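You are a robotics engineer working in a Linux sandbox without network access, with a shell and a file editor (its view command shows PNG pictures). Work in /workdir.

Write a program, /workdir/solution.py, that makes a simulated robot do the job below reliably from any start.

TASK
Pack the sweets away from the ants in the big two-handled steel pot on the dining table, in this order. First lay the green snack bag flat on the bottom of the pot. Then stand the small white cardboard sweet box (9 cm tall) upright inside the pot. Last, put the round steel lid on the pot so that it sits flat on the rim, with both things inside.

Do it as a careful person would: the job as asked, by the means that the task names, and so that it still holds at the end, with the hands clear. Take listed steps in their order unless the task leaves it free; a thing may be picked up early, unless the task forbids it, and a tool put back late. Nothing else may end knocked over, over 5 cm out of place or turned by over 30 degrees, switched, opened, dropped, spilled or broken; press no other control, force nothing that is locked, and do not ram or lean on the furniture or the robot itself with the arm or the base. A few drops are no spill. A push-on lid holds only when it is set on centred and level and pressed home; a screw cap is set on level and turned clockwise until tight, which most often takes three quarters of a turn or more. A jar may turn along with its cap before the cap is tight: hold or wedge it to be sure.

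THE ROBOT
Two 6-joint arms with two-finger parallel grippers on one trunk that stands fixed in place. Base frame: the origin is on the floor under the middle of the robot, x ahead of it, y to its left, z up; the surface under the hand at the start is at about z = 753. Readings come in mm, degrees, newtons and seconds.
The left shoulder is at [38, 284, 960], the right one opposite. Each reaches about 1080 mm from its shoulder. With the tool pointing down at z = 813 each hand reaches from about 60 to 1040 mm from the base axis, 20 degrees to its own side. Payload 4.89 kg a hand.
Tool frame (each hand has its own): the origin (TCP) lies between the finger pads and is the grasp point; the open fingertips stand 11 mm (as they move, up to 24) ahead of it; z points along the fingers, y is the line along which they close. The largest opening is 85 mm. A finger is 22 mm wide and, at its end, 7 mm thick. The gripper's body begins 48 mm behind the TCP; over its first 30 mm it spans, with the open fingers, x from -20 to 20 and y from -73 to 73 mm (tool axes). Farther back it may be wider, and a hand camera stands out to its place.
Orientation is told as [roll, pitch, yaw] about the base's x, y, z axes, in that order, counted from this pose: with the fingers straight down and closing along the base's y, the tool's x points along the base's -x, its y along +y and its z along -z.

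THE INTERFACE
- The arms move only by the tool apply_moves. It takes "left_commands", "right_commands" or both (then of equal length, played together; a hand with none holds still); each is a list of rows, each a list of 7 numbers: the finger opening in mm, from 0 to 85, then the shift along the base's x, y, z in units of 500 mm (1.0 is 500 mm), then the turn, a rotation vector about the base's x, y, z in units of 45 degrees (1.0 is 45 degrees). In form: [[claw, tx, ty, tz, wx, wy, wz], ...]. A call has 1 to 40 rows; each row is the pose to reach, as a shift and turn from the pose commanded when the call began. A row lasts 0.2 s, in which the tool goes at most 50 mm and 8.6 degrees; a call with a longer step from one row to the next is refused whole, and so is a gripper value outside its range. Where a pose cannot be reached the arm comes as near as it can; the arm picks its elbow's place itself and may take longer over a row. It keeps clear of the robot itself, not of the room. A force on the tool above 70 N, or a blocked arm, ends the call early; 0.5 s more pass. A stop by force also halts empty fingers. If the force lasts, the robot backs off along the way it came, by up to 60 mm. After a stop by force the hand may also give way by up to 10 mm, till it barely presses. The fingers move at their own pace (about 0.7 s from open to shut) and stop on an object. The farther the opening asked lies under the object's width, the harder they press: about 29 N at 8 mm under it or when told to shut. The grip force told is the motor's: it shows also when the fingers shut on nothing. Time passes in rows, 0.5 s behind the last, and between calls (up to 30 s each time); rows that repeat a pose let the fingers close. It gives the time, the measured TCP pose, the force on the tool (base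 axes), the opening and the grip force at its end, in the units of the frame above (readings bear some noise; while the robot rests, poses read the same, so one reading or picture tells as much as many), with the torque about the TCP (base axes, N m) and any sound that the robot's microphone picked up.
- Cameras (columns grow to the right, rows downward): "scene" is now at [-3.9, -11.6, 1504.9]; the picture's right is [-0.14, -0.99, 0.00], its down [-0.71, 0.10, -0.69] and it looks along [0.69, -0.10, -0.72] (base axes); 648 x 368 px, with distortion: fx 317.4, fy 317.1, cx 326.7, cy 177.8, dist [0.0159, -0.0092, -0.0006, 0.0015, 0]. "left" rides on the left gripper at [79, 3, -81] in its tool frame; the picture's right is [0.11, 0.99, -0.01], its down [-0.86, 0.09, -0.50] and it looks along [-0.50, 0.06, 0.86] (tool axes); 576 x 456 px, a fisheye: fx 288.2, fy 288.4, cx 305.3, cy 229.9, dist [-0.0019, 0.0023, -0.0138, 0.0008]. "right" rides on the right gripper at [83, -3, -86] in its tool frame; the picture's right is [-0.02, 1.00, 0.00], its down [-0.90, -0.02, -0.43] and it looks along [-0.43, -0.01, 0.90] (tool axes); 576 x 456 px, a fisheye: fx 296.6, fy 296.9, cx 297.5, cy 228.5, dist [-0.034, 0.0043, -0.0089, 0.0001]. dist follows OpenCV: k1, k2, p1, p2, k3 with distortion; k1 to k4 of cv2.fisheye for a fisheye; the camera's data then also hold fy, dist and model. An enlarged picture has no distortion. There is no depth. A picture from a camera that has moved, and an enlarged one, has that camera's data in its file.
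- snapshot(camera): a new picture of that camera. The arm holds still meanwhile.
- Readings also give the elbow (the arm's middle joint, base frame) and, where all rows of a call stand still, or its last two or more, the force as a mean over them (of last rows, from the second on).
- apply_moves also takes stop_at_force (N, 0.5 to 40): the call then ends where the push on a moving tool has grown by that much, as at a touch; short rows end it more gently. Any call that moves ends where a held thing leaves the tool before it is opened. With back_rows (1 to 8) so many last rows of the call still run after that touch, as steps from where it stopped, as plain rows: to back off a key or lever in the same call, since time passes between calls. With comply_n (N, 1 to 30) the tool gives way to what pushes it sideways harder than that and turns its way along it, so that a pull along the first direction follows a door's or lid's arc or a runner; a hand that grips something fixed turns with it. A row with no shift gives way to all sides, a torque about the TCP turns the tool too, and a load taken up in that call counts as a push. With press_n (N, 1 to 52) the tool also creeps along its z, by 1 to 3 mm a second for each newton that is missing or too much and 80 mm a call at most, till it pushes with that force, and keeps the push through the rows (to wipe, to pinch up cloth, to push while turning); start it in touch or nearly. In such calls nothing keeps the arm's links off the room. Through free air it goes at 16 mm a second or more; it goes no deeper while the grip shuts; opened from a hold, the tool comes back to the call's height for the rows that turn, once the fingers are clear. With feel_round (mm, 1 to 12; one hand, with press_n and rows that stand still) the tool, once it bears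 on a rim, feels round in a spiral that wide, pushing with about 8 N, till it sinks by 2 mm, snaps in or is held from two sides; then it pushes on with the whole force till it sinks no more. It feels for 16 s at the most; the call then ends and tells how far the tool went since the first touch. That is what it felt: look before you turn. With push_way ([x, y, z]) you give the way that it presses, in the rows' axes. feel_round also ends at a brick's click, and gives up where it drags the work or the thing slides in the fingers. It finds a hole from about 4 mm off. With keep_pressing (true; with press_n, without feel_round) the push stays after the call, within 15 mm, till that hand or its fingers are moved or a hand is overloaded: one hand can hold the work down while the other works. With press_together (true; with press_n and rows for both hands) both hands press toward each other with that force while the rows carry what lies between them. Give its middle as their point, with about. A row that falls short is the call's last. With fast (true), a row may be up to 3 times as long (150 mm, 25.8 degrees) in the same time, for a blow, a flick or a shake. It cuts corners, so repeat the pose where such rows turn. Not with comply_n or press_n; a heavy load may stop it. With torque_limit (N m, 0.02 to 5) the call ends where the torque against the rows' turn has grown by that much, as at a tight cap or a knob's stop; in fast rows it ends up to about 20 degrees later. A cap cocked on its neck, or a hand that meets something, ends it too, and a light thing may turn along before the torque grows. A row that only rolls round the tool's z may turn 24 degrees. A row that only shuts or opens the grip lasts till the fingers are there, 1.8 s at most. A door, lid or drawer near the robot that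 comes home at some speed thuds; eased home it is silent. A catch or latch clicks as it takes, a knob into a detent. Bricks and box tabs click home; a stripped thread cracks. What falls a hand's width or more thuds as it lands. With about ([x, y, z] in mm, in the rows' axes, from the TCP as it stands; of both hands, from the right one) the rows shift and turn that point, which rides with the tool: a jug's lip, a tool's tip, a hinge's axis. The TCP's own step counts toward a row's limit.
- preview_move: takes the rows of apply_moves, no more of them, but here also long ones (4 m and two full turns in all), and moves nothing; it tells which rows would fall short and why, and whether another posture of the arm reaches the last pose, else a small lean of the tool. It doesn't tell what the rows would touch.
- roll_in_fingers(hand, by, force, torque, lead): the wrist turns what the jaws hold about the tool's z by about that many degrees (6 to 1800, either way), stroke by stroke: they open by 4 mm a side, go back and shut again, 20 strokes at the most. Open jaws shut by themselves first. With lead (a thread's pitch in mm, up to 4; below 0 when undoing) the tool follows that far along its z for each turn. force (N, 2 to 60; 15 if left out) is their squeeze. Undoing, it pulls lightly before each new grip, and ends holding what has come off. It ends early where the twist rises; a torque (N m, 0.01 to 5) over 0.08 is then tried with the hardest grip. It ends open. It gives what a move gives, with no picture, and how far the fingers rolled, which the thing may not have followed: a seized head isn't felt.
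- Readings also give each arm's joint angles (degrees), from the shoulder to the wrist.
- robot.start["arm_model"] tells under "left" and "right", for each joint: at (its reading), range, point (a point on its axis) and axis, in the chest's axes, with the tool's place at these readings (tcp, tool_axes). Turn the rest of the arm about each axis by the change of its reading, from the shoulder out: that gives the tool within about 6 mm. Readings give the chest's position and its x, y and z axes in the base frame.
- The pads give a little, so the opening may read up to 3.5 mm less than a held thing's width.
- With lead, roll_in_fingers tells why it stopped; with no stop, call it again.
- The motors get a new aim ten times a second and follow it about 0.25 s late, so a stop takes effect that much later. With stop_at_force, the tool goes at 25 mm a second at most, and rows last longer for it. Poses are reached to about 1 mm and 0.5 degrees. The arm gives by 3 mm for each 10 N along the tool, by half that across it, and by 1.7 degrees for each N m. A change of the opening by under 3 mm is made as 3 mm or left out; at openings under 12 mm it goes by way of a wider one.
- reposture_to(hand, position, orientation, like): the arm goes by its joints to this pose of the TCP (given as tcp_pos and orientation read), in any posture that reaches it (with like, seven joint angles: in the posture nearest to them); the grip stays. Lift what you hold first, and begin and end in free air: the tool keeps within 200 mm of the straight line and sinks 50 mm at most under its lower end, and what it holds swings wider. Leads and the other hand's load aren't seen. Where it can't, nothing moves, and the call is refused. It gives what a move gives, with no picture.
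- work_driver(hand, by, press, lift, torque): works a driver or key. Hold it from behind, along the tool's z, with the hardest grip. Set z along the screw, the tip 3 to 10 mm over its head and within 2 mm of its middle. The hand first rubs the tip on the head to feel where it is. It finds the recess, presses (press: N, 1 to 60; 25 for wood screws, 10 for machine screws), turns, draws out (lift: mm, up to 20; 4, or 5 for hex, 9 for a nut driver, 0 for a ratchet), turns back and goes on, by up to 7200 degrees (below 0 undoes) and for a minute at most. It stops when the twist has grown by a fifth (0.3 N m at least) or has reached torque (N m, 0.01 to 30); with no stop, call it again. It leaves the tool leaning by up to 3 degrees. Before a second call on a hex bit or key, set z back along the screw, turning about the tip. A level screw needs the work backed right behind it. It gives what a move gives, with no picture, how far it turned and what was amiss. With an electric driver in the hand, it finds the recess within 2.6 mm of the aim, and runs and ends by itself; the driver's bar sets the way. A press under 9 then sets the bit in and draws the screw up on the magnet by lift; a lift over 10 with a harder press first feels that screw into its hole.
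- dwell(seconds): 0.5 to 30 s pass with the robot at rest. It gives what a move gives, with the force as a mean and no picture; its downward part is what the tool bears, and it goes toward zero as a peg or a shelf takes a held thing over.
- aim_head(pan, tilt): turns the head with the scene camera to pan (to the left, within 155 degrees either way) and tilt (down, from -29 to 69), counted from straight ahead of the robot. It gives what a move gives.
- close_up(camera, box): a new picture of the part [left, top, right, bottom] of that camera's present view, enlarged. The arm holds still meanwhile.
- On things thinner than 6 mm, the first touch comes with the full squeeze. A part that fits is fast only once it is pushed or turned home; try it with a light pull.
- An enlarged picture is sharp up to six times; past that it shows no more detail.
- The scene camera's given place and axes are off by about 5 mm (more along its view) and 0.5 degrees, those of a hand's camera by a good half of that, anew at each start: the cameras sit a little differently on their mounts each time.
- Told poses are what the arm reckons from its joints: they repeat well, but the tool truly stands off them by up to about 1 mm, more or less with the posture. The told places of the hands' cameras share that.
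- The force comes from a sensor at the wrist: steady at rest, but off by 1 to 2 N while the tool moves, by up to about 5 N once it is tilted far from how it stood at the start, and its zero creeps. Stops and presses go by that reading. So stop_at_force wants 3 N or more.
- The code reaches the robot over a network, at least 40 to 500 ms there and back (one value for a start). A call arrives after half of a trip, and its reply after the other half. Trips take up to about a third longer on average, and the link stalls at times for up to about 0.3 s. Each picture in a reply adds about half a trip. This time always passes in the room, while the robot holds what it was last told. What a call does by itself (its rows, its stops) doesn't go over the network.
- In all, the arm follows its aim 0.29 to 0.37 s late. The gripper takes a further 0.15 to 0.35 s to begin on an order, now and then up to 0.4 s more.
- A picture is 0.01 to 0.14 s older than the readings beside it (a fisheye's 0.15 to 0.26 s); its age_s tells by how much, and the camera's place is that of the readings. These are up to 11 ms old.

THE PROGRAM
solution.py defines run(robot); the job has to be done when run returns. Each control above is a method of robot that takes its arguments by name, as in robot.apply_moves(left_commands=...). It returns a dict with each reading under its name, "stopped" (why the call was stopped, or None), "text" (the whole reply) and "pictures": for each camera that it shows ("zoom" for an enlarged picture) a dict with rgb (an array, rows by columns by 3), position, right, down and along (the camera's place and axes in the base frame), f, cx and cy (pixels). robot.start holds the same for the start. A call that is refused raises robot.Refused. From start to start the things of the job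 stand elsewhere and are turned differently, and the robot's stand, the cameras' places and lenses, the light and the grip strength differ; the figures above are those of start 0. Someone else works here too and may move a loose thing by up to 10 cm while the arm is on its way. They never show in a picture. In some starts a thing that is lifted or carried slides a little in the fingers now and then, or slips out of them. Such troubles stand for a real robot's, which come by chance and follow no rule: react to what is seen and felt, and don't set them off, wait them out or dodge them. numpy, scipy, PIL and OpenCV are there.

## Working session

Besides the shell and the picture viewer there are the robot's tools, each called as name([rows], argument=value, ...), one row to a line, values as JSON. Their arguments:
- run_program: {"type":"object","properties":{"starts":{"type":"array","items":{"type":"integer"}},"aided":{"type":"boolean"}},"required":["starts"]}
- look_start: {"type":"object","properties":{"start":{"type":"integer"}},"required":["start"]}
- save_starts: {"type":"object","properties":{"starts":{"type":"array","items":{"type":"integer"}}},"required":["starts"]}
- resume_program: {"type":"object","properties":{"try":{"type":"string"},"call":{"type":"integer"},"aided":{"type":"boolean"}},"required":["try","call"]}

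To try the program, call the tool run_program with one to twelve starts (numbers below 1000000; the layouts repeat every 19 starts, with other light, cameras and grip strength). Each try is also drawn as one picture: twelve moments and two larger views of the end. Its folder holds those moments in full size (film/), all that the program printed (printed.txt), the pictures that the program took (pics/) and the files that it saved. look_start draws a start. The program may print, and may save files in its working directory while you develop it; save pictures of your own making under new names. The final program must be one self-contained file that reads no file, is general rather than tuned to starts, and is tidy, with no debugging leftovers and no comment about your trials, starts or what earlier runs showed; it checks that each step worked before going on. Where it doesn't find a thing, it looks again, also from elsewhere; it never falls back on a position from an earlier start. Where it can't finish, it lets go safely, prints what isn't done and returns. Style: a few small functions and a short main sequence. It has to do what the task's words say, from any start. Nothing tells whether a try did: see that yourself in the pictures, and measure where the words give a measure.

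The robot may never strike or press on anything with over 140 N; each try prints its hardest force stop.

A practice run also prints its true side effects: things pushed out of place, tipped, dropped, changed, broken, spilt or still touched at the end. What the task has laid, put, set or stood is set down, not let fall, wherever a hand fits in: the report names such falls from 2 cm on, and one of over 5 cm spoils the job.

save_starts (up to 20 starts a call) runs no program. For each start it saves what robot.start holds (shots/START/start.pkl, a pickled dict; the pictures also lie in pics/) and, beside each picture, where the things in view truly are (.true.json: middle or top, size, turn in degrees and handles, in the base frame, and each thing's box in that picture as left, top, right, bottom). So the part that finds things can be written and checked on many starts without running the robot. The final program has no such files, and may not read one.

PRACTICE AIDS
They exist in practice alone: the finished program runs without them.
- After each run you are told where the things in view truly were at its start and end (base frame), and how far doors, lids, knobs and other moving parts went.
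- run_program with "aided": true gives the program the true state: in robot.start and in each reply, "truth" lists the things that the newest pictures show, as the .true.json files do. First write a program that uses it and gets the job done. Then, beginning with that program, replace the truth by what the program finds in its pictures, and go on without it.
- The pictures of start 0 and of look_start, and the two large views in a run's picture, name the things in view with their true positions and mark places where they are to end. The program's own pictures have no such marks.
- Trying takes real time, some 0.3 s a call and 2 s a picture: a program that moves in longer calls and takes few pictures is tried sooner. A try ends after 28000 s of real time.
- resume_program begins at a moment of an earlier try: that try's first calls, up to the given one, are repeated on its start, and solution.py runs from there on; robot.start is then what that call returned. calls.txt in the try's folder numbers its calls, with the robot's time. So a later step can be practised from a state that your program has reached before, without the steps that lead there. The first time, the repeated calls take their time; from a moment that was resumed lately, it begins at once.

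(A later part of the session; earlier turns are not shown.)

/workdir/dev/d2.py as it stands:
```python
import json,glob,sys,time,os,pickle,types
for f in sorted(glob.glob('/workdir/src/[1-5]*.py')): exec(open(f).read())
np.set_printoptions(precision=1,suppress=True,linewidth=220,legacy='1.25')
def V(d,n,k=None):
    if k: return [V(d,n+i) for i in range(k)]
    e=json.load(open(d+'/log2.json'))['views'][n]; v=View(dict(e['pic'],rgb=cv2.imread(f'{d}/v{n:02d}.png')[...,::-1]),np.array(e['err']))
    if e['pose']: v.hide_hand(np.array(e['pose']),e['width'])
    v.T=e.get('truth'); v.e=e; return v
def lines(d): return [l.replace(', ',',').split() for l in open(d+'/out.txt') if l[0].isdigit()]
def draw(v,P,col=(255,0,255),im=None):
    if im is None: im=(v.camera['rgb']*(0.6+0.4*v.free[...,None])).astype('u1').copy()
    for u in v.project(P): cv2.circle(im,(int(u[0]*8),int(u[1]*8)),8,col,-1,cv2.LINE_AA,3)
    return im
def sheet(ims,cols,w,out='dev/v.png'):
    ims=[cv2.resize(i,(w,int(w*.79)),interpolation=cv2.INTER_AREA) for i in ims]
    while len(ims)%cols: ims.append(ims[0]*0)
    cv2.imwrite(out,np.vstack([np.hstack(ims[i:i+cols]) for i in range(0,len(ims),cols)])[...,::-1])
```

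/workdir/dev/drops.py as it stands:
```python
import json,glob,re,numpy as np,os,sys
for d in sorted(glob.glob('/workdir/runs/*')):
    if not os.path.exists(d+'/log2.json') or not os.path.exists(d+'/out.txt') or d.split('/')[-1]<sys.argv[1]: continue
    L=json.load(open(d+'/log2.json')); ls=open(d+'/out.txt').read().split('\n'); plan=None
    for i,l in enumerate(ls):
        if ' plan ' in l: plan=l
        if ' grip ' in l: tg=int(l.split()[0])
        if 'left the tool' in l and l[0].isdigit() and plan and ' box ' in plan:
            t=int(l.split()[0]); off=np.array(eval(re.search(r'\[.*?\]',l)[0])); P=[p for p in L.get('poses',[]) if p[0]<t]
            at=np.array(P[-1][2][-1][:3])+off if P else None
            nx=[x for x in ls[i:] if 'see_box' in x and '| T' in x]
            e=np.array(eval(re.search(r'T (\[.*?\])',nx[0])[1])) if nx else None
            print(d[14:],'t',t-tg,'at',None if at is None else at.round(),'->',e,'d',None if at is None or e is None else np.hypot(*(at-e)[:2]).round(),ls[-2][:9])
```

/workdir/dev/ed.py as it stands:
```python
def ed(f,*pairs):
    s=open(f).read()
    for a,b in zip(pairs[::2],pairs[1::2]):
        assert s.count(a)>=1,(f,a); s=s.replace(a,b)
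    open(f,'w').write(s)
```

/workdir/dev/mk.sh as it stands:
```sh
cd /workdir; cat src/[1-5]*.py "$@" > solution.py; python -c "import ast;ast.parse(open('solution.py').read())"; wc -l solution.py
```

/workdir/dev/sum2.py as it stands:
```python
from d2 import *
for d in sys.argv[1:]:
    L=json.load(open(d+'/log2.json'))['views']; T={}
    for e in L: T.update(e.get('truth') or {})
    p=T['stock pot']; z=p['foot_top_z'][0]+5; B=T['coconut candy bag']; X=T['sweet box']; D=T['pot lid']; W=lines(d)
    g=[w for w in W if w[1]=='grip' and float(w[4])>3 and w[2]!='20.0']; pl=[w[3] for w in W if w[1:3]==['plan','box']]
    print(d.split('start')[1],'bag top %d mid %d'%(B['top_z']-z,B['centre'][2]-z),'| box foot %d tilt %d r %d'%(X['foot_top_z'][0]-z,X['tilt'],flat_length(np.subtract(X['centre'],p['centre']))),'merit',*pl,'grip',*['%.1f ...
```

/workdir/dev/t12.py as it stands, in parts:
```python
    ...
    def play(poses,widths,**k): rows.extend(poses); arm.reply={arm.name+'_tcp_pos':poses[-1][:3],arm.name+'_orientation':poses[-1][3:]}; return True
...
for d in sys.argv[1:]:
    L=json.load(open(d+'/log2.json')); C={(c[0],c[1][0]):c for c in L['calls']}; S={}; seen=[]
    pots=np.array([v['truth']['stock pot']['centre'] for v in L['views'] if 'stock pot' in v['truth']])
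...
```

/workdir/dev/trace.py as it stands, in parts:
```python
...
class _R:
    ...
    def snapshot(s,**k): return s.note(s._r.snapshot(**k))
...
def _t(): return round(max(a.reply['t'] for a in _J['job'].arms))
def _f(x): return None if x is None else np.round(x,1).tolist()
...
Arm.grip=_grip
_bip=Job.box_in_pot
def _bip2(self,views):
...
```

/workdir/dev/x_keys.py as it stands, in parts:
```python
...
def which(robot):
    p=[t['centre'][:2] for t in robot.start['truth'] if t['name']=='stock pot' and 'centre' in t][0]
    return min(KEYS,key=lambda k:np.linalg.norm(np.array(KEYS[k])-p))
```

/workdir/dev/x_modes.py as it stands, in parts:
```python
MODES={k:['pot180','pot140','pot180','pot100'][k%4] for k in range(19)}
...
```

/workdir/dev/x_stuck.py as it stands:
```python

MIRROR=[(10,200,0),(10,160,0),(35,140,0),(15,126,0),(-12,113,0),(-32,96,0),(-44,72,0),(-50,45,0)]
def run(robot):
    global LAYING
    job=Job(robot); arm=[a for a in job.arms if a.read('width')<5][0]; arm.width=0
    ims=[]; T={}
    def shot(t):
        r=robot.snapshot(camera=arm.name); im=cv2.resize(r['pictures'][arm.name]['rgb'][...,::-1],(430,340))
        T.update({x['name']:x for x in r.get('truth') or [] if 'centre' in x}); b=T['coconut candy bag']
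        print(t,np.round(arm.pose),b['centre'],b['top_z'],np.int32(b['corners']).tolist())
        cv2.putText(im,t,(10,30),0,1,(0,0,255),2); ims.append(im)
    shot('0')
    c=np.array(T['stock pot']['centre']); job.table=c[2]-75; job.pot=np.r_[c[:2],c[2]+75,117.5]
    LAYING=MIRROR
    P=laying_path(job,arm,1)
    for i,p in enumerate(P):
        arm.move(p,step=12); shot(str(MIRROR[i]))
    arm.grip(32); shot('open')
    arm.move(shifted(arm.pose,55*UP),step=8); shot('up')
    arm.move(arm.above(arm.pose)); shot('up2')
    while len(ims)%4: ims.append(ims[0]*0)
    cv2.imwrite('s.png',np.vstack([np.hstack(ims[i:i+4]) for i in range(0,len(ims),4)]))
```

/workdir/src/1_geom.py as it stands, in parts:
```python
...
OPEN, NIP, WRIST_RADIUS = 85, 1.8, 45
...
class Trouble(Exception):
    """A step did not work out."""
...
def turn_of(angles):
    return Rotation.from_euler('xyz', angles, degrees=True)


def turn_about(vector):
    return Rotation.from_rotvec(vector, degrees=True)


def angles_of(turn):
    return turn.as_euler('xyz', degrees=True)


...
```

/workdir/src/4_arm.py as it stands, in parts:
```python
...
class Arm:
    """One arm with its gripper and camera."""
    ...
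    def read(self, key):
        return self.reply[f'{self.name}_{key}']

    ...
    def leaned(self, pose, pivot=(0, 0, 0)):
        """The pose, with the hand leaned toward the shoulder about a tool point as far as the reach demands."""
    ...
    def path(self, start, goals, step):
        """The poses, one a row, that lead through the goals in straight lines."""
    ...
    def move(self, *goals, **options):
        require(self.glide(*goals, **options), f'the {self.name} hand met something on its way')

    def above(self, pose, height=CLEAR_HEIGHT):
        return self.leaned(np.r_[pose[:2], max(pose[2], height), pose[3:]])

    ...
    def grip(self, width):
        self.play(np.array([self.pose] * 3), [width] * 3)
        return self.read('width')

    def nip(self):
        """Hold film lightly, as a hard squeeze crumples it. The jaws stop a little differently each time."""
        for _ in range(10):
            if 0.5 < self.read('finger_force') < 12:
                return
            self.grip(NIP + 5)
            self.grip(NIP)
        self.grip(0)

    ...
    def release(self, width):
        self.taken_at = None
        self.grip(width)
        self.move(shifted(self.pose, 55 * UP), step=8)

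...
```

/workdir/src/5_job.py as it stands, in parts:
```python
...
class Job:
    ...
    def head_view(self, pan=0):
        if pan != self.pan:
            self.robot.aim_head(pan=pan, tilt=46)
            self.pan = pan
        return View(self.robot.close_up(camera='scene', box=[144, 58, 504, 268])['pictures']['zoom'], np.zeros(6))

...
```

View /workdir/dev/v.png

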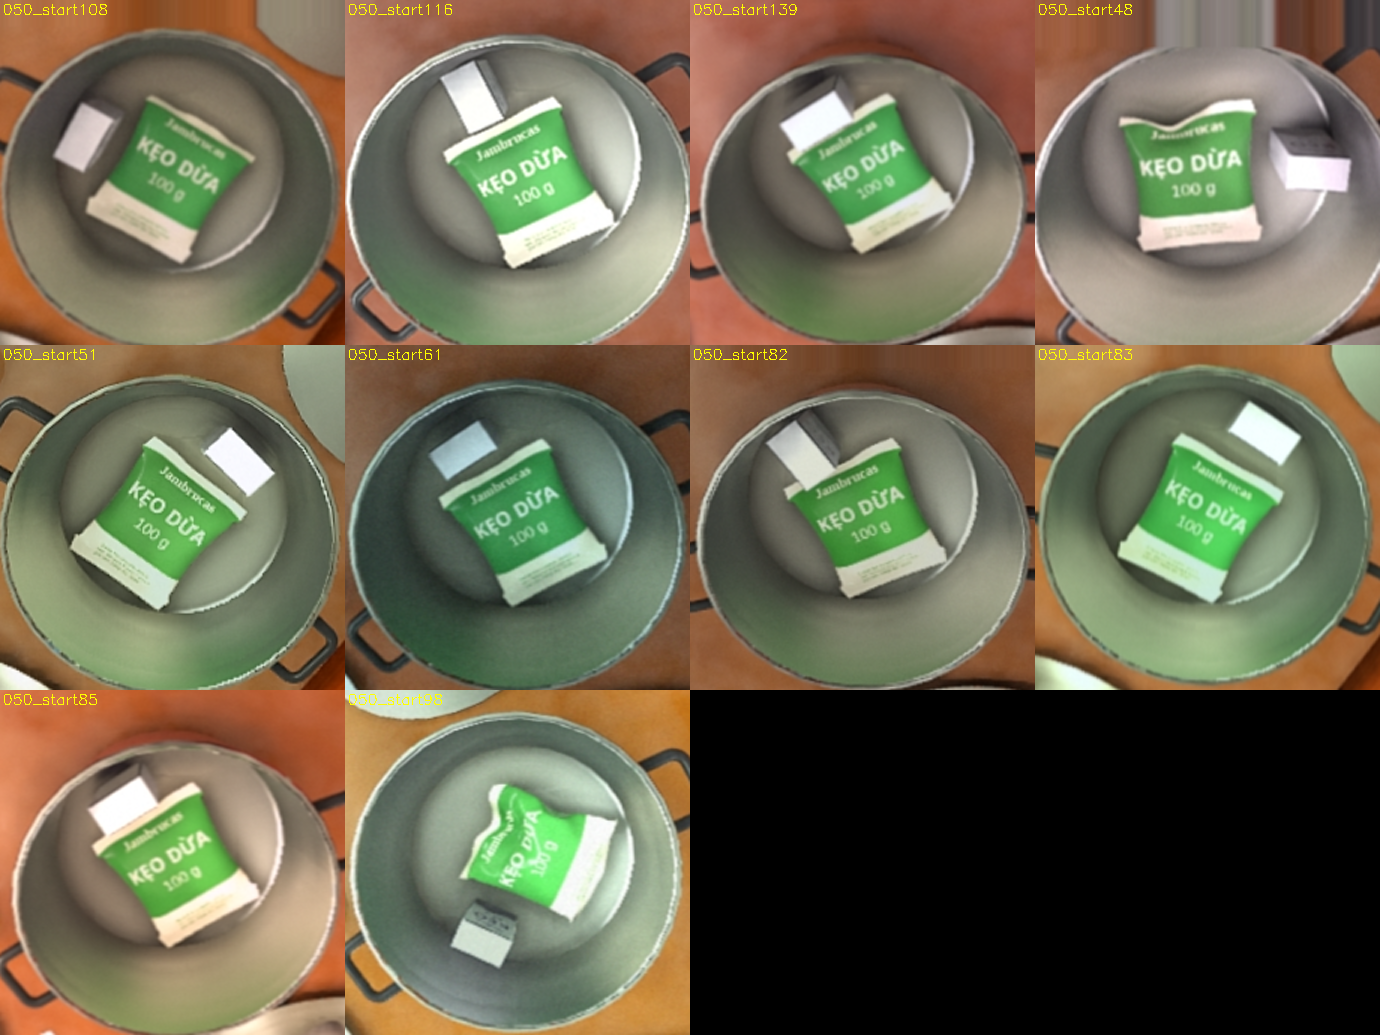

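```bash
cd /workdir && cat > dev/mkstep.py <<'EOF'
import json,numpy as np,sys
d=sys.argv[1]; L=json.load(open(d+'/log2.json'))
P=[p for p in L['poses'] if abs(p[3]-1.8)<.01]
print([l for l in open(d+'/calls.txt') if 'close_up' in l][:3],[(p[0],len(p[2])) for p in P])
open('dev/x_stuck.py','w').write('''
P=np.array(%r)
def run(robot):
    arm=Arm(robot,%r); arm.width=1.8
    ims=[]
    def shot(t):
        r=robot.snapshot(camera=arm.name); im=r['pictures'][arm.name]['rgb'][...,::-1].copy()
        b=[x for x in r.get('truth') or [] if 'bag' in x['name'] and 'centre' in x]
        print(t,np.round(arm.pose),arm.read('width'),arm.read('finger_force'),b and (b[0]['top_z'],np.int32(b[0]['corners']).tolist()))
        cv2.putText(im,t,(10,30),0,1,(0,0,255),2); ims.append(cv2.resize(im,None,fx=.7,fy=.7))
    shot('0')
    for i,j in ((0,7),(7,10),(10,13),(13,15),(15,17),(17,40)):
        arm.play(P[i:j],[1.8]*len(P[i:j])); shot(str(j))
    arm.release(32); shot('rel')
    cv2.imwrite('s.png',np.vstack([np.hstack(ims[i:i+4]) for i in range(0,len(ims),4)]))
'''%(P[-1][2],P[-1][1]))
EOF
python dev/mkstep.py runs/050_start98; sh dev/mk.sh dev/x_stuck.py
```

```text
['4 7.3 s close_up\n', '51 128.5 s close_up\n', '57 144.2 s close_up\n'] [(117, 12), (120, 8), (122, 26), (128, 6), (131, 19)]
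1033 solution.py
```

resume_program(try="050_start98", call=52, aided=true)

```text
start 98: the program ran to its end; ended at 145 s after 16 calls; force stops 0; side effects: none; picture: runs/051_start98/film.png
truly, at the start (base frame, mm): coconut candy bag middle [479.0, -9.0, 770.0]; sweet box middle [458.0, -116.0, 799.0], turned 163.0 degrees; pot lid middle [507.0, 264.0, 778.0], turned 95.0 degrees; stock pot middle [781.0, 158.0, 831.0], turned 99.0 degrees; vitamin tub middle [638.0, -179.0, 928.0], turned 145.0 degrees; milk powder tin middle [642.0, -182.0, 833.0], turned 144.0 degrees; tea glass middle [739.0, -69.0, 811.0], turned 82.0 degrees; tea box middle [471.0, -284.0, 796.0], turned 112.0 degrees; small glass middle [477.0, -353.0, 799.0], turned 83.0 degrees
truly, at the end (base frame, mm): coconut candy bag middle [777.0, 176.0, 777.0]; stock pot top [781.0, 158.0, 761.0], turned 99.0 degrees; sweet box middle [458.0, -116.0, 799.0], turned 163.0 degrees; pot lid middle [507.0, 264.0, 778.0], turned 95.0 degrees; stock pot middle [781.0, 158.0, 831.0], turned 99.0 degrees; tea glass middle [739.0, -69.0, 811.0], turned 82.0 degrees; vitamin tub middle [638.0, -179.0, 928.0], turned 145.0 degrees; milk powder tin middle [642.0, -182.0, 833.0], turned 144.0 degrees; omelette plate middle [889.0, -191.0, 769.0], turned 96.0 degrees; small glass middle [477.0, -353.0, 799.0], turned 83.0 degrees; china spoon middle [1027.0, -120.0, 763.0], turned -40.0 degrees; rice tub middle [1157.0, 216.0, 809.0], turned 105.0 degrees; dining chair middle [762.0, 248.0, 509.0], turned 5.0 degrees; tea box middle [471.0, -284.0, 796.0], turned 112.0 degrees
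0 [767. 156. 946. -35.   0. 102.] 1.2 6.8 (945.0, [[766, 212, 938], [785, 105, 945], [849, 108, 826], [830, 215, 819]])
7 [832. 169. 918. -34.  -0. 102.] 1.2 7.4 (918.0, [[832, 224, 912], [851, 118, 918], [883, 119, 786], [866, 227, 785]])
10 [799. 162. 907. -34.  -0. 102.] 1.2 7.4 (909.0, [[795, 216, 899], [819, 112, 909], [879, 116, 786], [852, 222, 780]])
13 [768. 157. 896. -30.   0. 101.] 1.2 7.6 (901.0, [[759, 210, 883], [795, 111, 901], [851, 113, 777], [806, 211, 762]])
15 [753. 152. 880. -18.  -0. 101.] 1.2 7.0 (882.0, [[738, 201, 846], [779, 107, 882], [846, 128, 765], [794, 224, 762]])
17 [748. 152. 857.  -8.   0. 102.] 1.2 8.1 (853.0, [[719, 195, 829], [776, 106, 853], [855, 167, 762], [783, 249, 766]])
40 [745. 151. 834.  -1.   0. 101.] 1.2 8.1 (830.0, [[709, 190, 812], [770, 104, 829], [854, 183, 762], [775, 259, 768]])
rel [746. 151. 889.  -1.   0. 101.] 32.5 0.0 (804.0, [[708, 172, 804], [770, 90, 783], [862, 190, 772], [777, 259, 785]])
```

View /workdir/runs/051_start98/s.png

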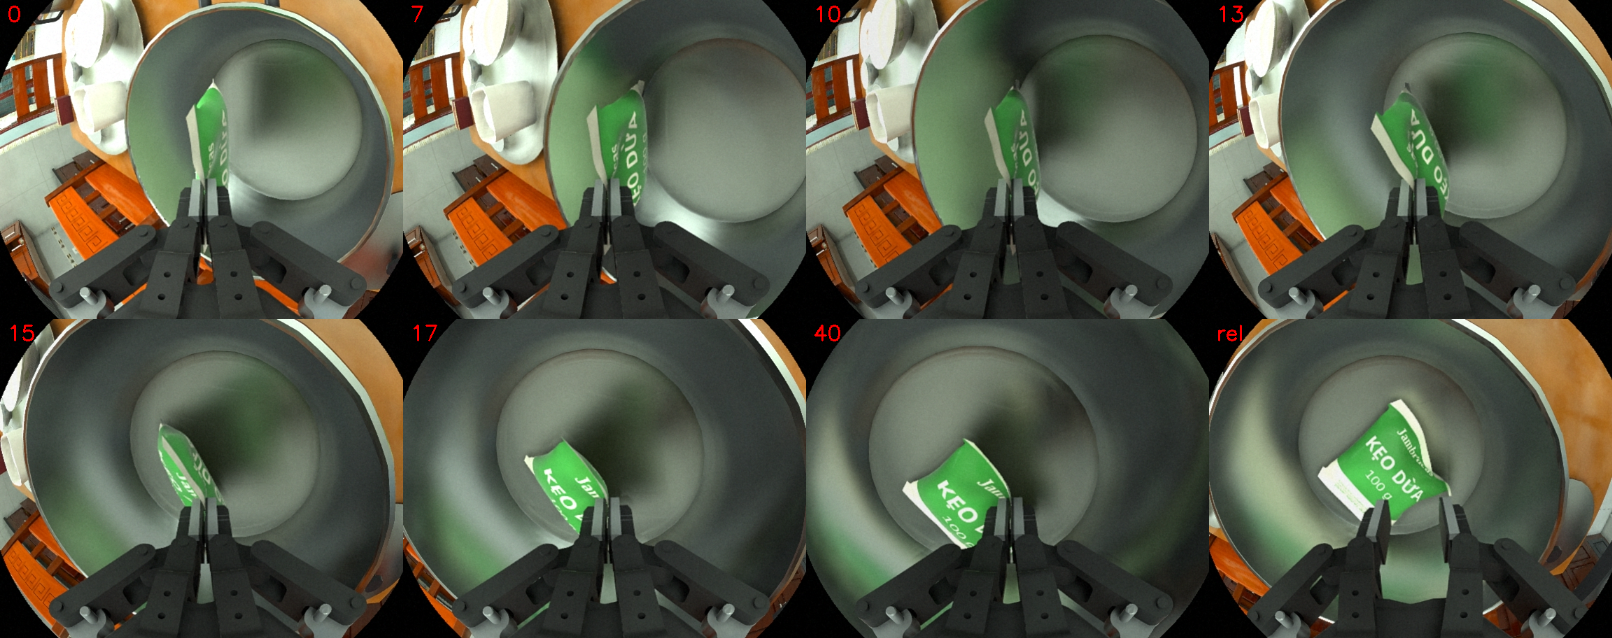

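```bash
cd /workdir && python - <<'EOF'
import sys; sys.path.insert(0,'dev')
from ed import ed
ed('src/4_arm.py','''        for _ in range(10):
            if 0.5 < self.read('finger_force') < 12:''','''        for most in (4, 4, 4, 4, 4, 4, 6, 6, 9, 9, 12, 12):
            if 0.45 < self.read('finger_force') < most:''')
ed('dev/trace.py','_bip=Job','''_nip=Arm.nip
def _nip2(self): print(_t(),'grip 1.8',self.read('width'),self.read('finger_force')); _nip(self)
Arm.nip=_nip2
_bip=Job''')
EOF
sh dev/mk.sh dev/trace.py
```

```text
1101 solution.py
```

run_program(starts=[200,201,202,203,204,205,206,207,208,209,210,211], aided=true)

```text
start 200: the program ran to its end; ended at 372 s after 148 calls; force stops 0; side effects: none; picture: runs/052_start200/film.png
truly, at the start (base frame, mm): coconut candy bag middle [573.0, -169.0, 755.0]; sweet box middle [685.0, -242.0, 783.0], turned -155.0 degrees; pot lid middle [605.0, 99.0, 763.0], turned 107.0 degrees; stock pot middle [875.0, 8.0, 816.0], turned 103.0 degrees; vitamin tub middle [817.0, -376.0, 916.0], turned 137.0 degrees; tea box middle [569.0, -447.0, 781.0], turned 106.0 degrees; tea glass middle [796.0, -231.0, 796.0], turned 138.0 degrees; milk powder tin middle [820.0, -379.0, 819.0], turned 137.0 degrees
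truly, at the end (base frame, mm): pot lid middle [875.0, 7.0, 913.0], turned 114.0 degrees; stock pot middle [875.0, 8.0, 816.0], turned 103.0 degrees; tea box middle [569.0, -447.0, 781.0], turned 106.0 degrees; small glass middle [595.0, -513.0, 784.0], turned 94.0 degrees
Trouble: the lid is no longer where it was.
Done.

start 201: the program ran to its end; ended at 322 s after 127 calls; force stops 0; side effects: none; picture: runs/052_start201/film.png
truly, at the start (base frame, mm): coconut candy bag middle [483.0, -240.0, 770.0]; sweet box middle [519.0, -444.0, 801.0], turned 101.0 degrees; pot lid middle [552.0, 5.0, 777.0], turned 90.0 degrees; stock pot middle [813.0, -151.0, 831.0], turned 94.0 degrees; vitamin tub middle [654.0, -500.0, 932.0], turned 41.0 degrees; milk powder tin middle [650.0, -503.0, 834.0], turned 40.0 degrees; tea glass middle [752.0, -364.0, 811.0], turned 68.0 degrees; tea box middle [415.0, -511.0, 798.0], turned 87.0 degrees; small glass middle [413.0, -577.0, 798.0], turned 72.0 degrees
truly, at the end (base frame, mm): coconut candy bag middle [829.0, -159.0, 775.0]; pot lid middle [813.0, -151.0, 927.0], turned 69.0 degrees; stock pot middle [813.0, -151.0, 831.0], turned 94.0 degrees; vitamin tub middle [654.0, -500.0, 932.0], turned 41.0 degrees; tea box middle [415.0, -511.0, 798.0], turned 87.0 degrees; small glass middle [413.0, -577.0, 798.0], turned 72.0 degrees; milk powder tin middle [650.0, -503.0, 834.0], turned 40.0 degrees
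Done.

start 202: the program ran to its end; ended at 382 s after 148 calls; force stops 0; side effects: none; picture: runs/052_start202/film.png
truly, at the start (base frame, mm): coconut candy bag middle [502.0, -109.0, 757.0]; sweet box middle [528.0, -318.0, 785.0], turned 65.0 degrees; pot lid middle [526.0, 144.0, 764.0], turned 96.0 degrees; stock pot middle [800.0, 57.0, 818.0], turned 77.0 degrees; vitamin tub middle [658.0, -333.0, 919.0], turned 73.0 degrees; milk powder tin middle [656.0, -338.0, 821.0], turned 72.0 degrees; tea box middle [488.0, -388.0, 782.0], turned 98.0 degrees; tea glass middle [773.0, -178.0, 798.0], turned 98.0 degrees; small glass middle [542.0, -442.0, 785.0], turned 33.0 degrees
truly, at the end (base frame, mm): pot lid middle [799.0, 57.0, 914.0], turned 107.0 degrees; stock pot middle [800.0, 57.0, 818.0], turned 77.0 degrees; vitamin tub middle [658.0, -333.0, 919.0], turned 73.0 degrees; tea box middle [488.0, -388.0, 782.0], turned 98.0 degrees; small glass middle [542.0, -442.0, 785.0], turned 33.0 degrees
Trouble: the lid is no longer where it was.
Done.

start 203: the program ran to its end; ended at 325 s after 126 calls; force stops 0; side effects: none; picture: runs/052_start203/film.png
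truly, at the start (base frame, mm): coconut candy bag middle [497.0, -225.0, 755.0]; sweet box middle [453.0, -391.0, 785.0], turned 154.0 degrees; pot lid middle [557.0, 28.0, 762.0], turned 105.0 degrees; stock pot middle [809.0, -72.0, 816.0], turned 84.0 degrees; vitamin tub middle [684.0, -400.0, 919.0], turned 99.0 degrees; milk powder tin middle [685.0, -404.0, 820.0], turned 99.0 degrees; tea box middle [463.0, -503.0, 783.0], turned 94.0 degrees; tea glass middle [777.0, -322.0, 796.0], turned 85.0 degrees
truly, at the end (base frame, mm): coconut candy bag middle [831.0, -76.0, 760.0]; pot lid middle [809.0, -73.0, 912.0], turned 88.0 degrees; stock pot middle [809.0, -72.0, 816.0], turned 84.0 degrees; vitamin tub middle [684.0, -400.0, 919.0], turned 99.0 degrees; tea box middle [463.0, -503.0, 783.0], turned 94.0 degrees; small glass middle [490.0, -570.0, 783.0], turned 80.0 degrees
Done.

start 204: the program ran to its end; ended at 353 s after 136 calls; force stops 0; side effects: none; picture: runs/052_start204/film.png
truly, at the start (base frame, mm): coconut candy bag middle [493.0, -21.0, 765.0]; sweet box middle [548.0, -168.0, 796.0], turned -97.0 degrees; pot lid middle [511.0, 235.0, 773.0], turned 101.0 degrees; stock pot middle [815.0, 142.0, 826.0], turned 95.0 degrees; vitamin tub middle [648.0, -241.0, 931.0], turned 92.0 degrees; milk powder tin middle [648.0, -245.0, 831.0], turned 92.0 degrees; tea box middle [483.0, -298.0, 793.0], turned 118.0 degrees
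truly, at the end (base frame, mm): pot lid middle [816.0, 142.0, 923.0], turned 103.0 degrees; stock pot middle [815.0, 142.0, 826.0], turned 95.0 degrees; vitamin tub middle [648.0, -241.0, 931.0], turned 92.0 degrees; small glass middle [517.0, -361.0, 794.0], turned 63.0 degrees; tea box middle [483.0, -298.0, 793.0], turned 118.0 degrees
Done.

start 205: the program ran to its end; ended at 325 s after 131 calls; force stops 0; side effects: none; picture: runs/052_start205/film.png
truly, at the start (base frame, mm): coconut candy bag middle [554.0, -130.0, 759.0]; sweet box middle [569.0, -303.0, 789.0], turned -141.0 degrees; pot lid middle [592.0, 121.0, 767.0], turned 86.0 degrees; stock pot middle [850.0, 25.0, 820.0], turned 100.0 degrees; vitamin tub middle [710.0, -345.0, 922.0], turned 62.0 degrees; milk powder tin middle [708.0, -350.0, 824.0], turned 62.0 degrees; tea box middle [542.0, -405.0, 787.0], turned 109.0 degrees
truly, at the end (base frame, mm): pot lid middle [849.0, 25.0, 917.0], turned 89.0 degrees; stock pot middle [850.0, 25.0, 820.0], turned 100.0 degrees; vitamin tub middle [710.0, -345.0, 922.0], turned 62.0 degrees; tea box middle [542.0, -405.0, 787.0], turned 109.0 degrees; small glass middle [574.0, -473.0, 788.0], turned 80.0 degrees
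Done.

start 206: the program ran to its end; ended at 389 s after 147 calls; force stops 0; side effects: none; picture: runs/052_start206/film.png
truly, at the start (base frame, mm): coconut candy bag middle [513.0, -62.0, 755.0]; sweet box middle [579.0, -302.0, 786.0], turned 106.0 degrees; pot lid middle [543.0, 189.0, 763.0], turned 81.0 degrees; stock pot middle [826.0, 90.0, 817.0], turned 79.0 degrees; vitamin tub middle [686.0, -278.0, 913.0], turned 102.0 degrees; milk powder tin middle [687.0, -283.0, 818.0], turned 102.0 degrees; tea glass middle [732.0, -139.0, 797.0], turned 107.0 degrees; tea box middle [502.0, -336.0, 783.0], turned 118.0 degrees; small glass middle [531.0, -408.0, 784.0], turned 120.0 degrees
truly, at the end (base frame, mm): pot lid middle [826.0, 90.0, 913.0], turned 88.0 degrees; stock pot middle [826.0, 90.0, 817.0], turned 79.0 degrees; small glass middle [531.0, -408.0, 784.0], turned 120.0 degrees; tea box middle [502.0, -336.0, 783.0], turned 118.0 degrees; vitamin tub middle [686.0, -278.0, 913.0], turned 102.0 degrees
Trouble: the lid is no longer where it was.
Done.

start 207: the program ran to its end; ended at 354 s after 145 calls; force stops 0; side effects: none; picture: runs/052_start207/film.png
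truly, at the start (base frame, mm): coconut candy bag middle [476.0, -202.0, 766.0]; sweet box middle [821.0, -282.0, 795.0], turned -131.0 degrees; pot lid middle [545.0, 58.0, 774.0], turned 96.0 degrees; stock pot middle [802.0, -86.0, 827.0], turned 102.0 degrees; vitamin tub middle [643.0, -442.0, 925.0], turned 89.0 degrees; milk powder tin middle [643.0, -446.0, 829.0], turned 89.0 degrees; tea glass middle [688.0, -323.0, 807.0], turned 39.0 degrees; tea box middle [441.0, -466.0, 793.0], turned 63.0 degrees; small glass middle [466.0, -543.0, 795.0], turned 69.0 degrees; omelette plate middle [863.0, -429.0, 766.0], turned 90.0 degrees
truly, at the end (base frame, mm): coconut candy bag middle [821.0, -89.0, 771.0]; pot lid middle [803.0, -85.0, 924.0], turned 78.0 degrees; stock pot middle [802.0, -86.0, 827.0], turned 102.0 degrees; vitamin tub middle [643.0, -442.0, 925.0], turned 89.0 degrees; tea box middle [441.0, -466.0, 793.0], turned 63.0 degrees; small glass middle [466.0, -543.0, 795.0], turned 69.0 degrees; milk powder tin middle [643.0, -446.0, 829.0], turned 89.0 degrees
Trouble: the lid is no longer where it was.
Done.

start 208: the program ran to its end; ended at 297 s after 126 calls; force stops 0; side effects: none; picture: runs/052_start208/film.png
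truly, at the start (base frame, mm): coconut candy bag middle [616.0, 7.0, 769.0]; sweet box middle [672.0, -122.0, 797.0], turned 56.0 degrees; pot lid middle [648.0, 254.0, 776.0], turned 85.0 degrees; stock pot middle [910.0, 166.0, 830.0], turned 101.0 degrees; vitamin tub middle [806.0, -220.0, 938.0], turned 137.0 degrees; tea box middle [608.0, -261.0, 795.0], turned 158.0 degrees
truly, at the end (base frame, mm): pot lid middle [911.0, 166.0, 927.0], turned 83.0 degrees; stock pot middle [910.0, 166.0, 830.0], turned 101.0 degrees
Done.

start 209: the program ran to its end; ended at 336 s after 135 calls; force stops 0; side effects: none; picture: runs/052_start209/film.png
truly, at the start (base frame, mm): coconut candy bag middle [526.0, -121.0, 767.0]; sweet box middle [564.0, -243.0, 798.0], turned -96.0 degrees; pot lid middle [572.0, 138.0, 774.0], turned 72.0 degrees; stock pot middle [852.0, -3.0, 828.0], turned 73.0 degrees; vitamin tub middle [742.0, -351.0, 931.0], turned 133.0 degrees; milk powder tin middle [746.0, -354.0, 831.0], turned 132.0 degrees; tea box middle [492.0, -390.0, 795.0], turned 57.0 degrees; tea glass middle [793.0, -218.0, 808.0], turned 101.0 degrees; small glass middle [483.0, -463.0, 796.0], turned 76.0 degrees
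truly, at the end (base frame, mm): coconut candy bag middle [866.0, -11.0, 772.0]; pot lid middle [852.0, -4.0, 925.0], turned 52.0 degrees; stock pot middle [852.0, -3.0, 828.0], turned 73.0 degrees; small glass middle [483.0, -463.0, 796.0], turned 76.0 degrees; tea box middle [492.0, -390.0, 795.0], turned 57.0 degrees; vitamin tub middle [742.0, -351.0, 931.0], turned 133.0 degrees
Done.

start 210: the program ran to its end; ended at 372 s after 149 calls; force stops 0; side effects: none; picture: runs/052_start210/film.png
truly, at the start (base frame, mm): coconut candy bag middle [521.0, -56.0, 770.0]; sweet box middle [508.0, -229.0, 798.0], turned 106.0 degrees; pot lid middle [558.0, 191.0, 778.0], turned 83.0 degrees; stock pot middle [827.0, 100.0, 831.0], turned 105.0 degrees; vitamin tub middle [672.0, -245.0, 933.0], turned 105.0 degrees; milk powder tin middle [673.0, -250.0, 835.0], turned 105.0 degrees; tea box middle [507.0, -334.0, 796.0], turned 103.0 degrees; tea glass middle [760.0, -123.0, 811.0], turned 82.0 degrees; small glass middle [565.0, -402.0, 799.0], turned 53.0 degrees
truly, at the end (base frame, mm): pot lid middle [826.0, 99.0, 928.0], turned 91.0 degrees; stock pot middle [827.0, 100.0, 831.0], turned 105.0 degrees; tea box middle [507.0, -334.0, 796.0], turned 103.0 degrees; small glass middle [565.0, -402.0, 799.0], turned 53.0 degrees; vitamin tub middle [672.0, -245.0, 933.0], turned 105.0 degrees
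Trouble: the lid is no longer where it was.
Done.

start 211: the program ran to its end; ended at 376 s after 153 calls; force stops 0; side effects: none; picture: runs/052_start211/film.png
truly, at the start (base frame, mm): coconut candy bag middle [518.0, -111.0, 760.0]; sweet box middle [598.0, -200.0, 791.0], turned 27.0 degrees; pot lid middle [542.0, 142.0, 768.0], turned 111.0 degrees; stock pot middle [826.0, 51.0, 821.0], turned 108.0 degrees; vitamin tub middle [741.0, -358.0, 922.0], turned 49.0 degrees; tea glass middle [726.0, -195.0, 801.0], turned 108.0 degrees; tea box middle [497.0, -385.0, 789.0], turned 78.0 degrees; milk powder tin middle [738.0, -362.0, 824.0], turned 48.0 degrees
truly, at the end (base frame, mm): pot lid middle [826.0, 50.0, 918.0], turned 116.0 degrees; stock pot middle [826.0, 51.0, 821.0], turned 108.0 degrees; small glass middle [502.0, -455.0, 789.0], turned 81.0 degrees; tea box middle [497.0, -385.0, 789.0], turned 78.0 degrees; vitamin tub middle [741.0, -358.0, 922.0], turned 49.0 degrees
Done.
```

```bash
cd /workdir/dev && cat > rep.sh <<'EOF'
cd /workdir/dev; python sum2.py ../runs/$1_* | sed 's/grip [^|]*|/|/'; for d in ../runs/$1_*; do echo -n "${d##*start}: "; grep " grip 1.8 " $d/out.txt | awk '{printf "%s/%s ",$4,$5}'; echo -n '; '; done; echo; python drops.py $1; grep -B1 "Trouble" ../runs/$1_*/out.txt | grep -v "Trouble\|^--" | sed 's/.*start//' | cut -c1-100; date
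EOF
bash rep.sh 052
```

```text
200 bag top 28 mid 14 | box foot 0 tilt 0 r 80 merit 7.6 | lid off 1.0 dz 97 tilt 0 minconf 0.85
201 bag top 28 mid 14 | box foot 0 tilt 0 r 81 merit 14.6 | lid off 0.0 dz 96 tilt 0 minconf 0.88
202 bag top 28 mid 14 | box foot 0 tilt 0 r 78 merit 7.4 | lid off 1.0 dz 96 tilt 0 minconf 0.81
203 bag top 28 mid 14 | box foot 0 tilt 0 r 75 merit 15.9 | lid off 1.0 dz 96 tilt 0 minconf 0.8
204 bag top 28 mid 14 | box foot 0 tilt 0 r 80 merit 14.0 | lid off 1.0 dz 97 tilt 0 minconf 0.86
205 bag top 28 mid 14 | box foot 0 tilt 0 r 74 merit 11.1 | lid off 1.0 dz 97 tilt 0 minconf 0.81
206 bag top 28 mid 15 | box foot 0 tilt 0 r 77 merit 12.4 | lid off 0.0 dz 96 tilt 0 minconf 0.77
207 bag top 28 mid 14 | box foot 0 tilt 0 r 79 merit 6.8 | lid off 1.4 dz 97 tilt 0 minconf 0.87
208 bag top 28 mid 14 | box foot 0 tilt 0 r 73 merit 12.2 | lid off 1.0 dz 97 tilt 0 minconf 0.86
209 bag top 28 mid 14 | box foot 0 tilt 0 r 80 merit 15.7 | lid off 1.0 dz 97 tilt 0 minconf 0.83
210 bag top 28 mid 14 | box foot 0 tilt 0 r 76 merit 12.7 | lid off 1.4 dz 97 tilt 0 minconf 0.89
211 bag top 28 mid 14 | box foot 0 tilt 0 r 79 merit 13.1 | lid off 1.0 dz 97 tilt 0 minconf 0.83
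200: 2.0/0.0 1.6/0.6 ; 201: 1.7/0.1 1.3/1.2 ; 202: 0.0/41.7 1.1/0.8 ; 203: 1.3/0.6 ; 204: 0.7/5.3 1.7/0.0 2.4/0.0 2.0/0.0 1.7/0.6 ; 205: 2.1/0.1 2.1/0.1 1.5/1.7 ; 206: 1.6/0.5 ; 207: 1.5/0.3 1.1/0.7 ; 208: 1.0/1.6 ; 209: 0.6/6.4 1.6/0.4 1.9/0.1 1.9/0.0 1.6/0.1 1.3/1.7 ; 210: 1.8/0.4 1.0/1.2 ; 211: 1.6/0.4 1.2/0.3 2.0/0.1 2.0/0.0 2.4/0.1 2.0/0.0 2.0/0.1 1.6/0.1 2.4/0.0 2.0/0.0 2.0/0.0 2.0/0.1 1.6/0.1 ; 
200/out.txt-276 unmoved lid_outline v38 False 0.03 [-0.9, -1.3]
202/out.txt-286 unmoved lid_outline v38 False 0.05 [-3.4, 2.1]
206/out.txt-292 unmoved lid_outline v38 False 0.04 [1.1, -0.2]
207/out.txt-263 unmoved lid_outline v38 False 0.03 [0.1, 0.1]
210/out.txt-279 unmoved lid_outline v38 False 0.04 [0.4, -2.0]
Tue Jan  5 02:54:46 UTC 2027
```

```bash
cd /workdir && cat dev/x_modes.py dev/x_force.py; for s in 200 202 206 207 210; do grep "see_lid v[0-9]*+4.*| T" runs/052_start$s/out.txt | sed 's/.*| T//' | tr '\n' ' '; echo; done
```

```text
MODES={k:['pot180','pot140','pot180','pot100'][k%4] for k in range(19)}
ROUNDS=9


# ================= forced mishaps (practice only)
_DONE=set(); _MODE={}
def _once(k):
    if k in _MODE['m'] and k not in _DONE: _DONE.add(k); print('FORCE',k); return True
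def _drop(arm):
    arm.taken_at=None; arm.grip(min(85,arm.read('width')+25)); raise Trouble('forced drop')
_pb=pinch_bag
def pinch_bag(job,arm,*a):
    _pb(job,arm,*a)
    if _once('bag_low'): _drop(arm)
    if _once('bag_high'): arm.move(shifted(arm.pose,[40,0,120])); _drop(arm)
_take=take
def take(job,arm,name,*a):
    _take(job,arm,name,*a)
    def tilt(v):
        p=shifted(arm.pose,25*UP); arm.move(np.r_[p[:3],angles_of(turn_of(p[3:])*turn_about(np.array(v)))],slack=50)
    if name=='box':
        if _once('box_x'): tilt([28,0,0]); _drop(arm)
        if _once('box_y'): tilt([0,-40,0]); _drop(arm)
        if _once('box_high'): arm.move(arm.leaned(shifted(arm.pose,150*UP))); _drop(arm)
        for f in (0,3,5,7):
            if _once('carry%d'%f):
                p=arm.pose; arm.travel(arm.leaned(np.r_[p[:2]+f/10*(job.pot[:2]-p[:2]),CARRY_HEIGHT-(0 if f else 120),p[3:]]),CARRY_HEIGHT-(0 if f else 120),step=30); _drop(arm)
    if name=='lid':
        for f in (3,6):
            if _once('lidc%d'%f):
                p=arm.pose; arm.travel(np.r_[p[:2]+f/10*(job.pot[:2]-p[:2]),job.pot[2]+96,p[3:]],job.pot[2]+96,step=25); _drop(arm)
        if _once('lid_high'): arm.move(shifted(arm.pose,130*UP)); _drop(arm)
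_sd=Arm.set_down
def _set(arm,pose,width):
    job=_J['job']
    if width!=70 and flat_length(pose[:3]-job.pot[:3])<120:
        for h in (100,140,180):
            if _once('pot%d'%h):
                p=arm.leaned(shifted(pose,h*UP+h/12*way(bearing(job.pot[:3]-pose[:3]))),[0,0,60]); arm.move(p,step=15); _drop(arm)
        if _once('box_pot_low'): arm.move(shifted(pose,50*UP+20*way(bearing(job.pot[:3]-pose[:3]))),step=10); _drop(arm)
    if width==70:
        for d in (8,25,70):
            if _once('lid_%d'%d): arm.move(shifted(arm.pose,[-d,0,0])); _drop(arm)
    _sd(arm,pose,width)
Arm.set_down=_set
_run2=run
def run(robot):
    _MODE['m']=MODES.get(which(robot),'').split(); _run2(robot)
 [605.0, 99.0, 763.0] yaw 107.0 tilt 0  [628.0, 43.0, 763.0] yaw 107.0 tilt 0 
 [526.0, 144.0, 764.0] yaw 96.0 tilt 0  [515.0, 81.0, 764.0] yaw 97.0 tilt 0 
 [543.0, 189.0, 763.0] yaw 81.0 tilt 0  [542.0, 130.0, 763.0] yaw 81.0 tilt 0 
 [545.0, 58.0, 774.0] yaw 96.0 tilt 0  [521.0, 2.0, 774.0] yaw 97.0 tilt 0 
 [558.0, 191.0, 778.0] yaw 83.0 tilt 0  [566.0, 128.0, 778.0] yaw 83.0 tilt 0 
```

```bash
cd /workdir && grep -n -A9 "def nip" src/4_arm.py && ls runs | tail -3
```

```text
121:    def nip(self):
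122-        """Hold film lightly, as a hard squeeze crumples it. The jaws stop a little differently each time."""
123-        for most in (4, 4, 4, 4, 4, 4, 6, 6, 9, 9, 12, 12):
124-            if 0.45 < self.read('finger_force') < most:
125-                return
126-            self.grip(NIP + 5)
127-            self.grip(NIP)
128-        self.grip(0)
129-
130-    def set_down(self, pose, width):
052_start209
052_start210
052_start211
```

```bash
cd /workdir && python - <<'EOF'
import sys; sys.path.insert(0,'dev')
from ed import ed
ed('src/4_arm.py','''            if 0.45 < self.read('finger_force') < most:
                return
            self.grip(NIP + 5)
            self.grip(NIP)
        self.grip(0)
''','''            force = self.read('finger_force')
            if 0.45 < force < most:
                return
            width = np.clip(self.width + 0.08 * np.sign(force - 1), NIP - 0.3, NIP + 0.3)
            self.grip(NIP + 5)
            self.grip(width)
        self.grip(0)
''')
EOF
cat > dev/x_force2.py <<'EOF'

# ================= forced mishaps (practice only): let go at a share of the n-th carry
_MODE={}; _N=[0]
def _drop(arm):
    arm.taken_at=None; arm.grip(min(85,arm.read('width')+25)); raise Trouble('forced drop')
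_carry=carry
def carry(job,arm,load,goal,obstacles):
    _N[0]+=1; share=_MODE['m'].get(_N[0])
    if share is None: return _carry(job,arm,load,goal,obstacles)
    def travel(g,h,**k):
        del arm.travel
        P=arm.path(arm.pose,[arm.above(arm.pose,h),arm.above(g,h),g],30); P=P[:max(1,int(len(P)*share))]
        arm.play(P,[arm.width]*len(P)); print(_t(),'FORCED at',_f(arm.pose))
        p=arm.pose; arm.move(np.r_[p[:3],angles_of(turn_of(p[3:])*turn_about(np.array([9,-7,0])))],slack=50); _drop(arm)
    arm.travel=travel; _carry(job,arm,load,goal,obstacles)
_pb=pinch_bag
def pinch_bag(job,arm,*a):
    _pb(job,arm,*a)
    f=_MODE['m'].pop('bag',None)
    if f is not None:
        p=arm.pose
        if f: arm.travel(arm.leaned(np.r_[p[:2]+f*(job.pot[:2]-p[:2]),job.table+320,p[3:]]),job.table+320,step=30)
        _drop(arm)
_run2=run
def run(robot):
    _MODE['m']=dict(MODES[which(robot)]); _run2(robot)
EOF
python - <<'EOF'
M={212:{1:.6},213:{2:.45},214:{2:.5},215:{2:.62},216:{1:.9},217:{2:.45},218:{2:.7},219:{2:1},220:{'bag':0},221:{'bag':.15},222:{2:.55},223:{2:.35}}
open('/workdir/dev/x_modes.py','w').write('\nMODES=%r\nROUNDS=11\n'%{k%19:v for k,v in M.items()})
EOF
sh dev/mk.sh dev/trace.py dev/x_keys.py dev/x_modes.py dev/x_force2.py
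```

```text
1137 solution.py
```

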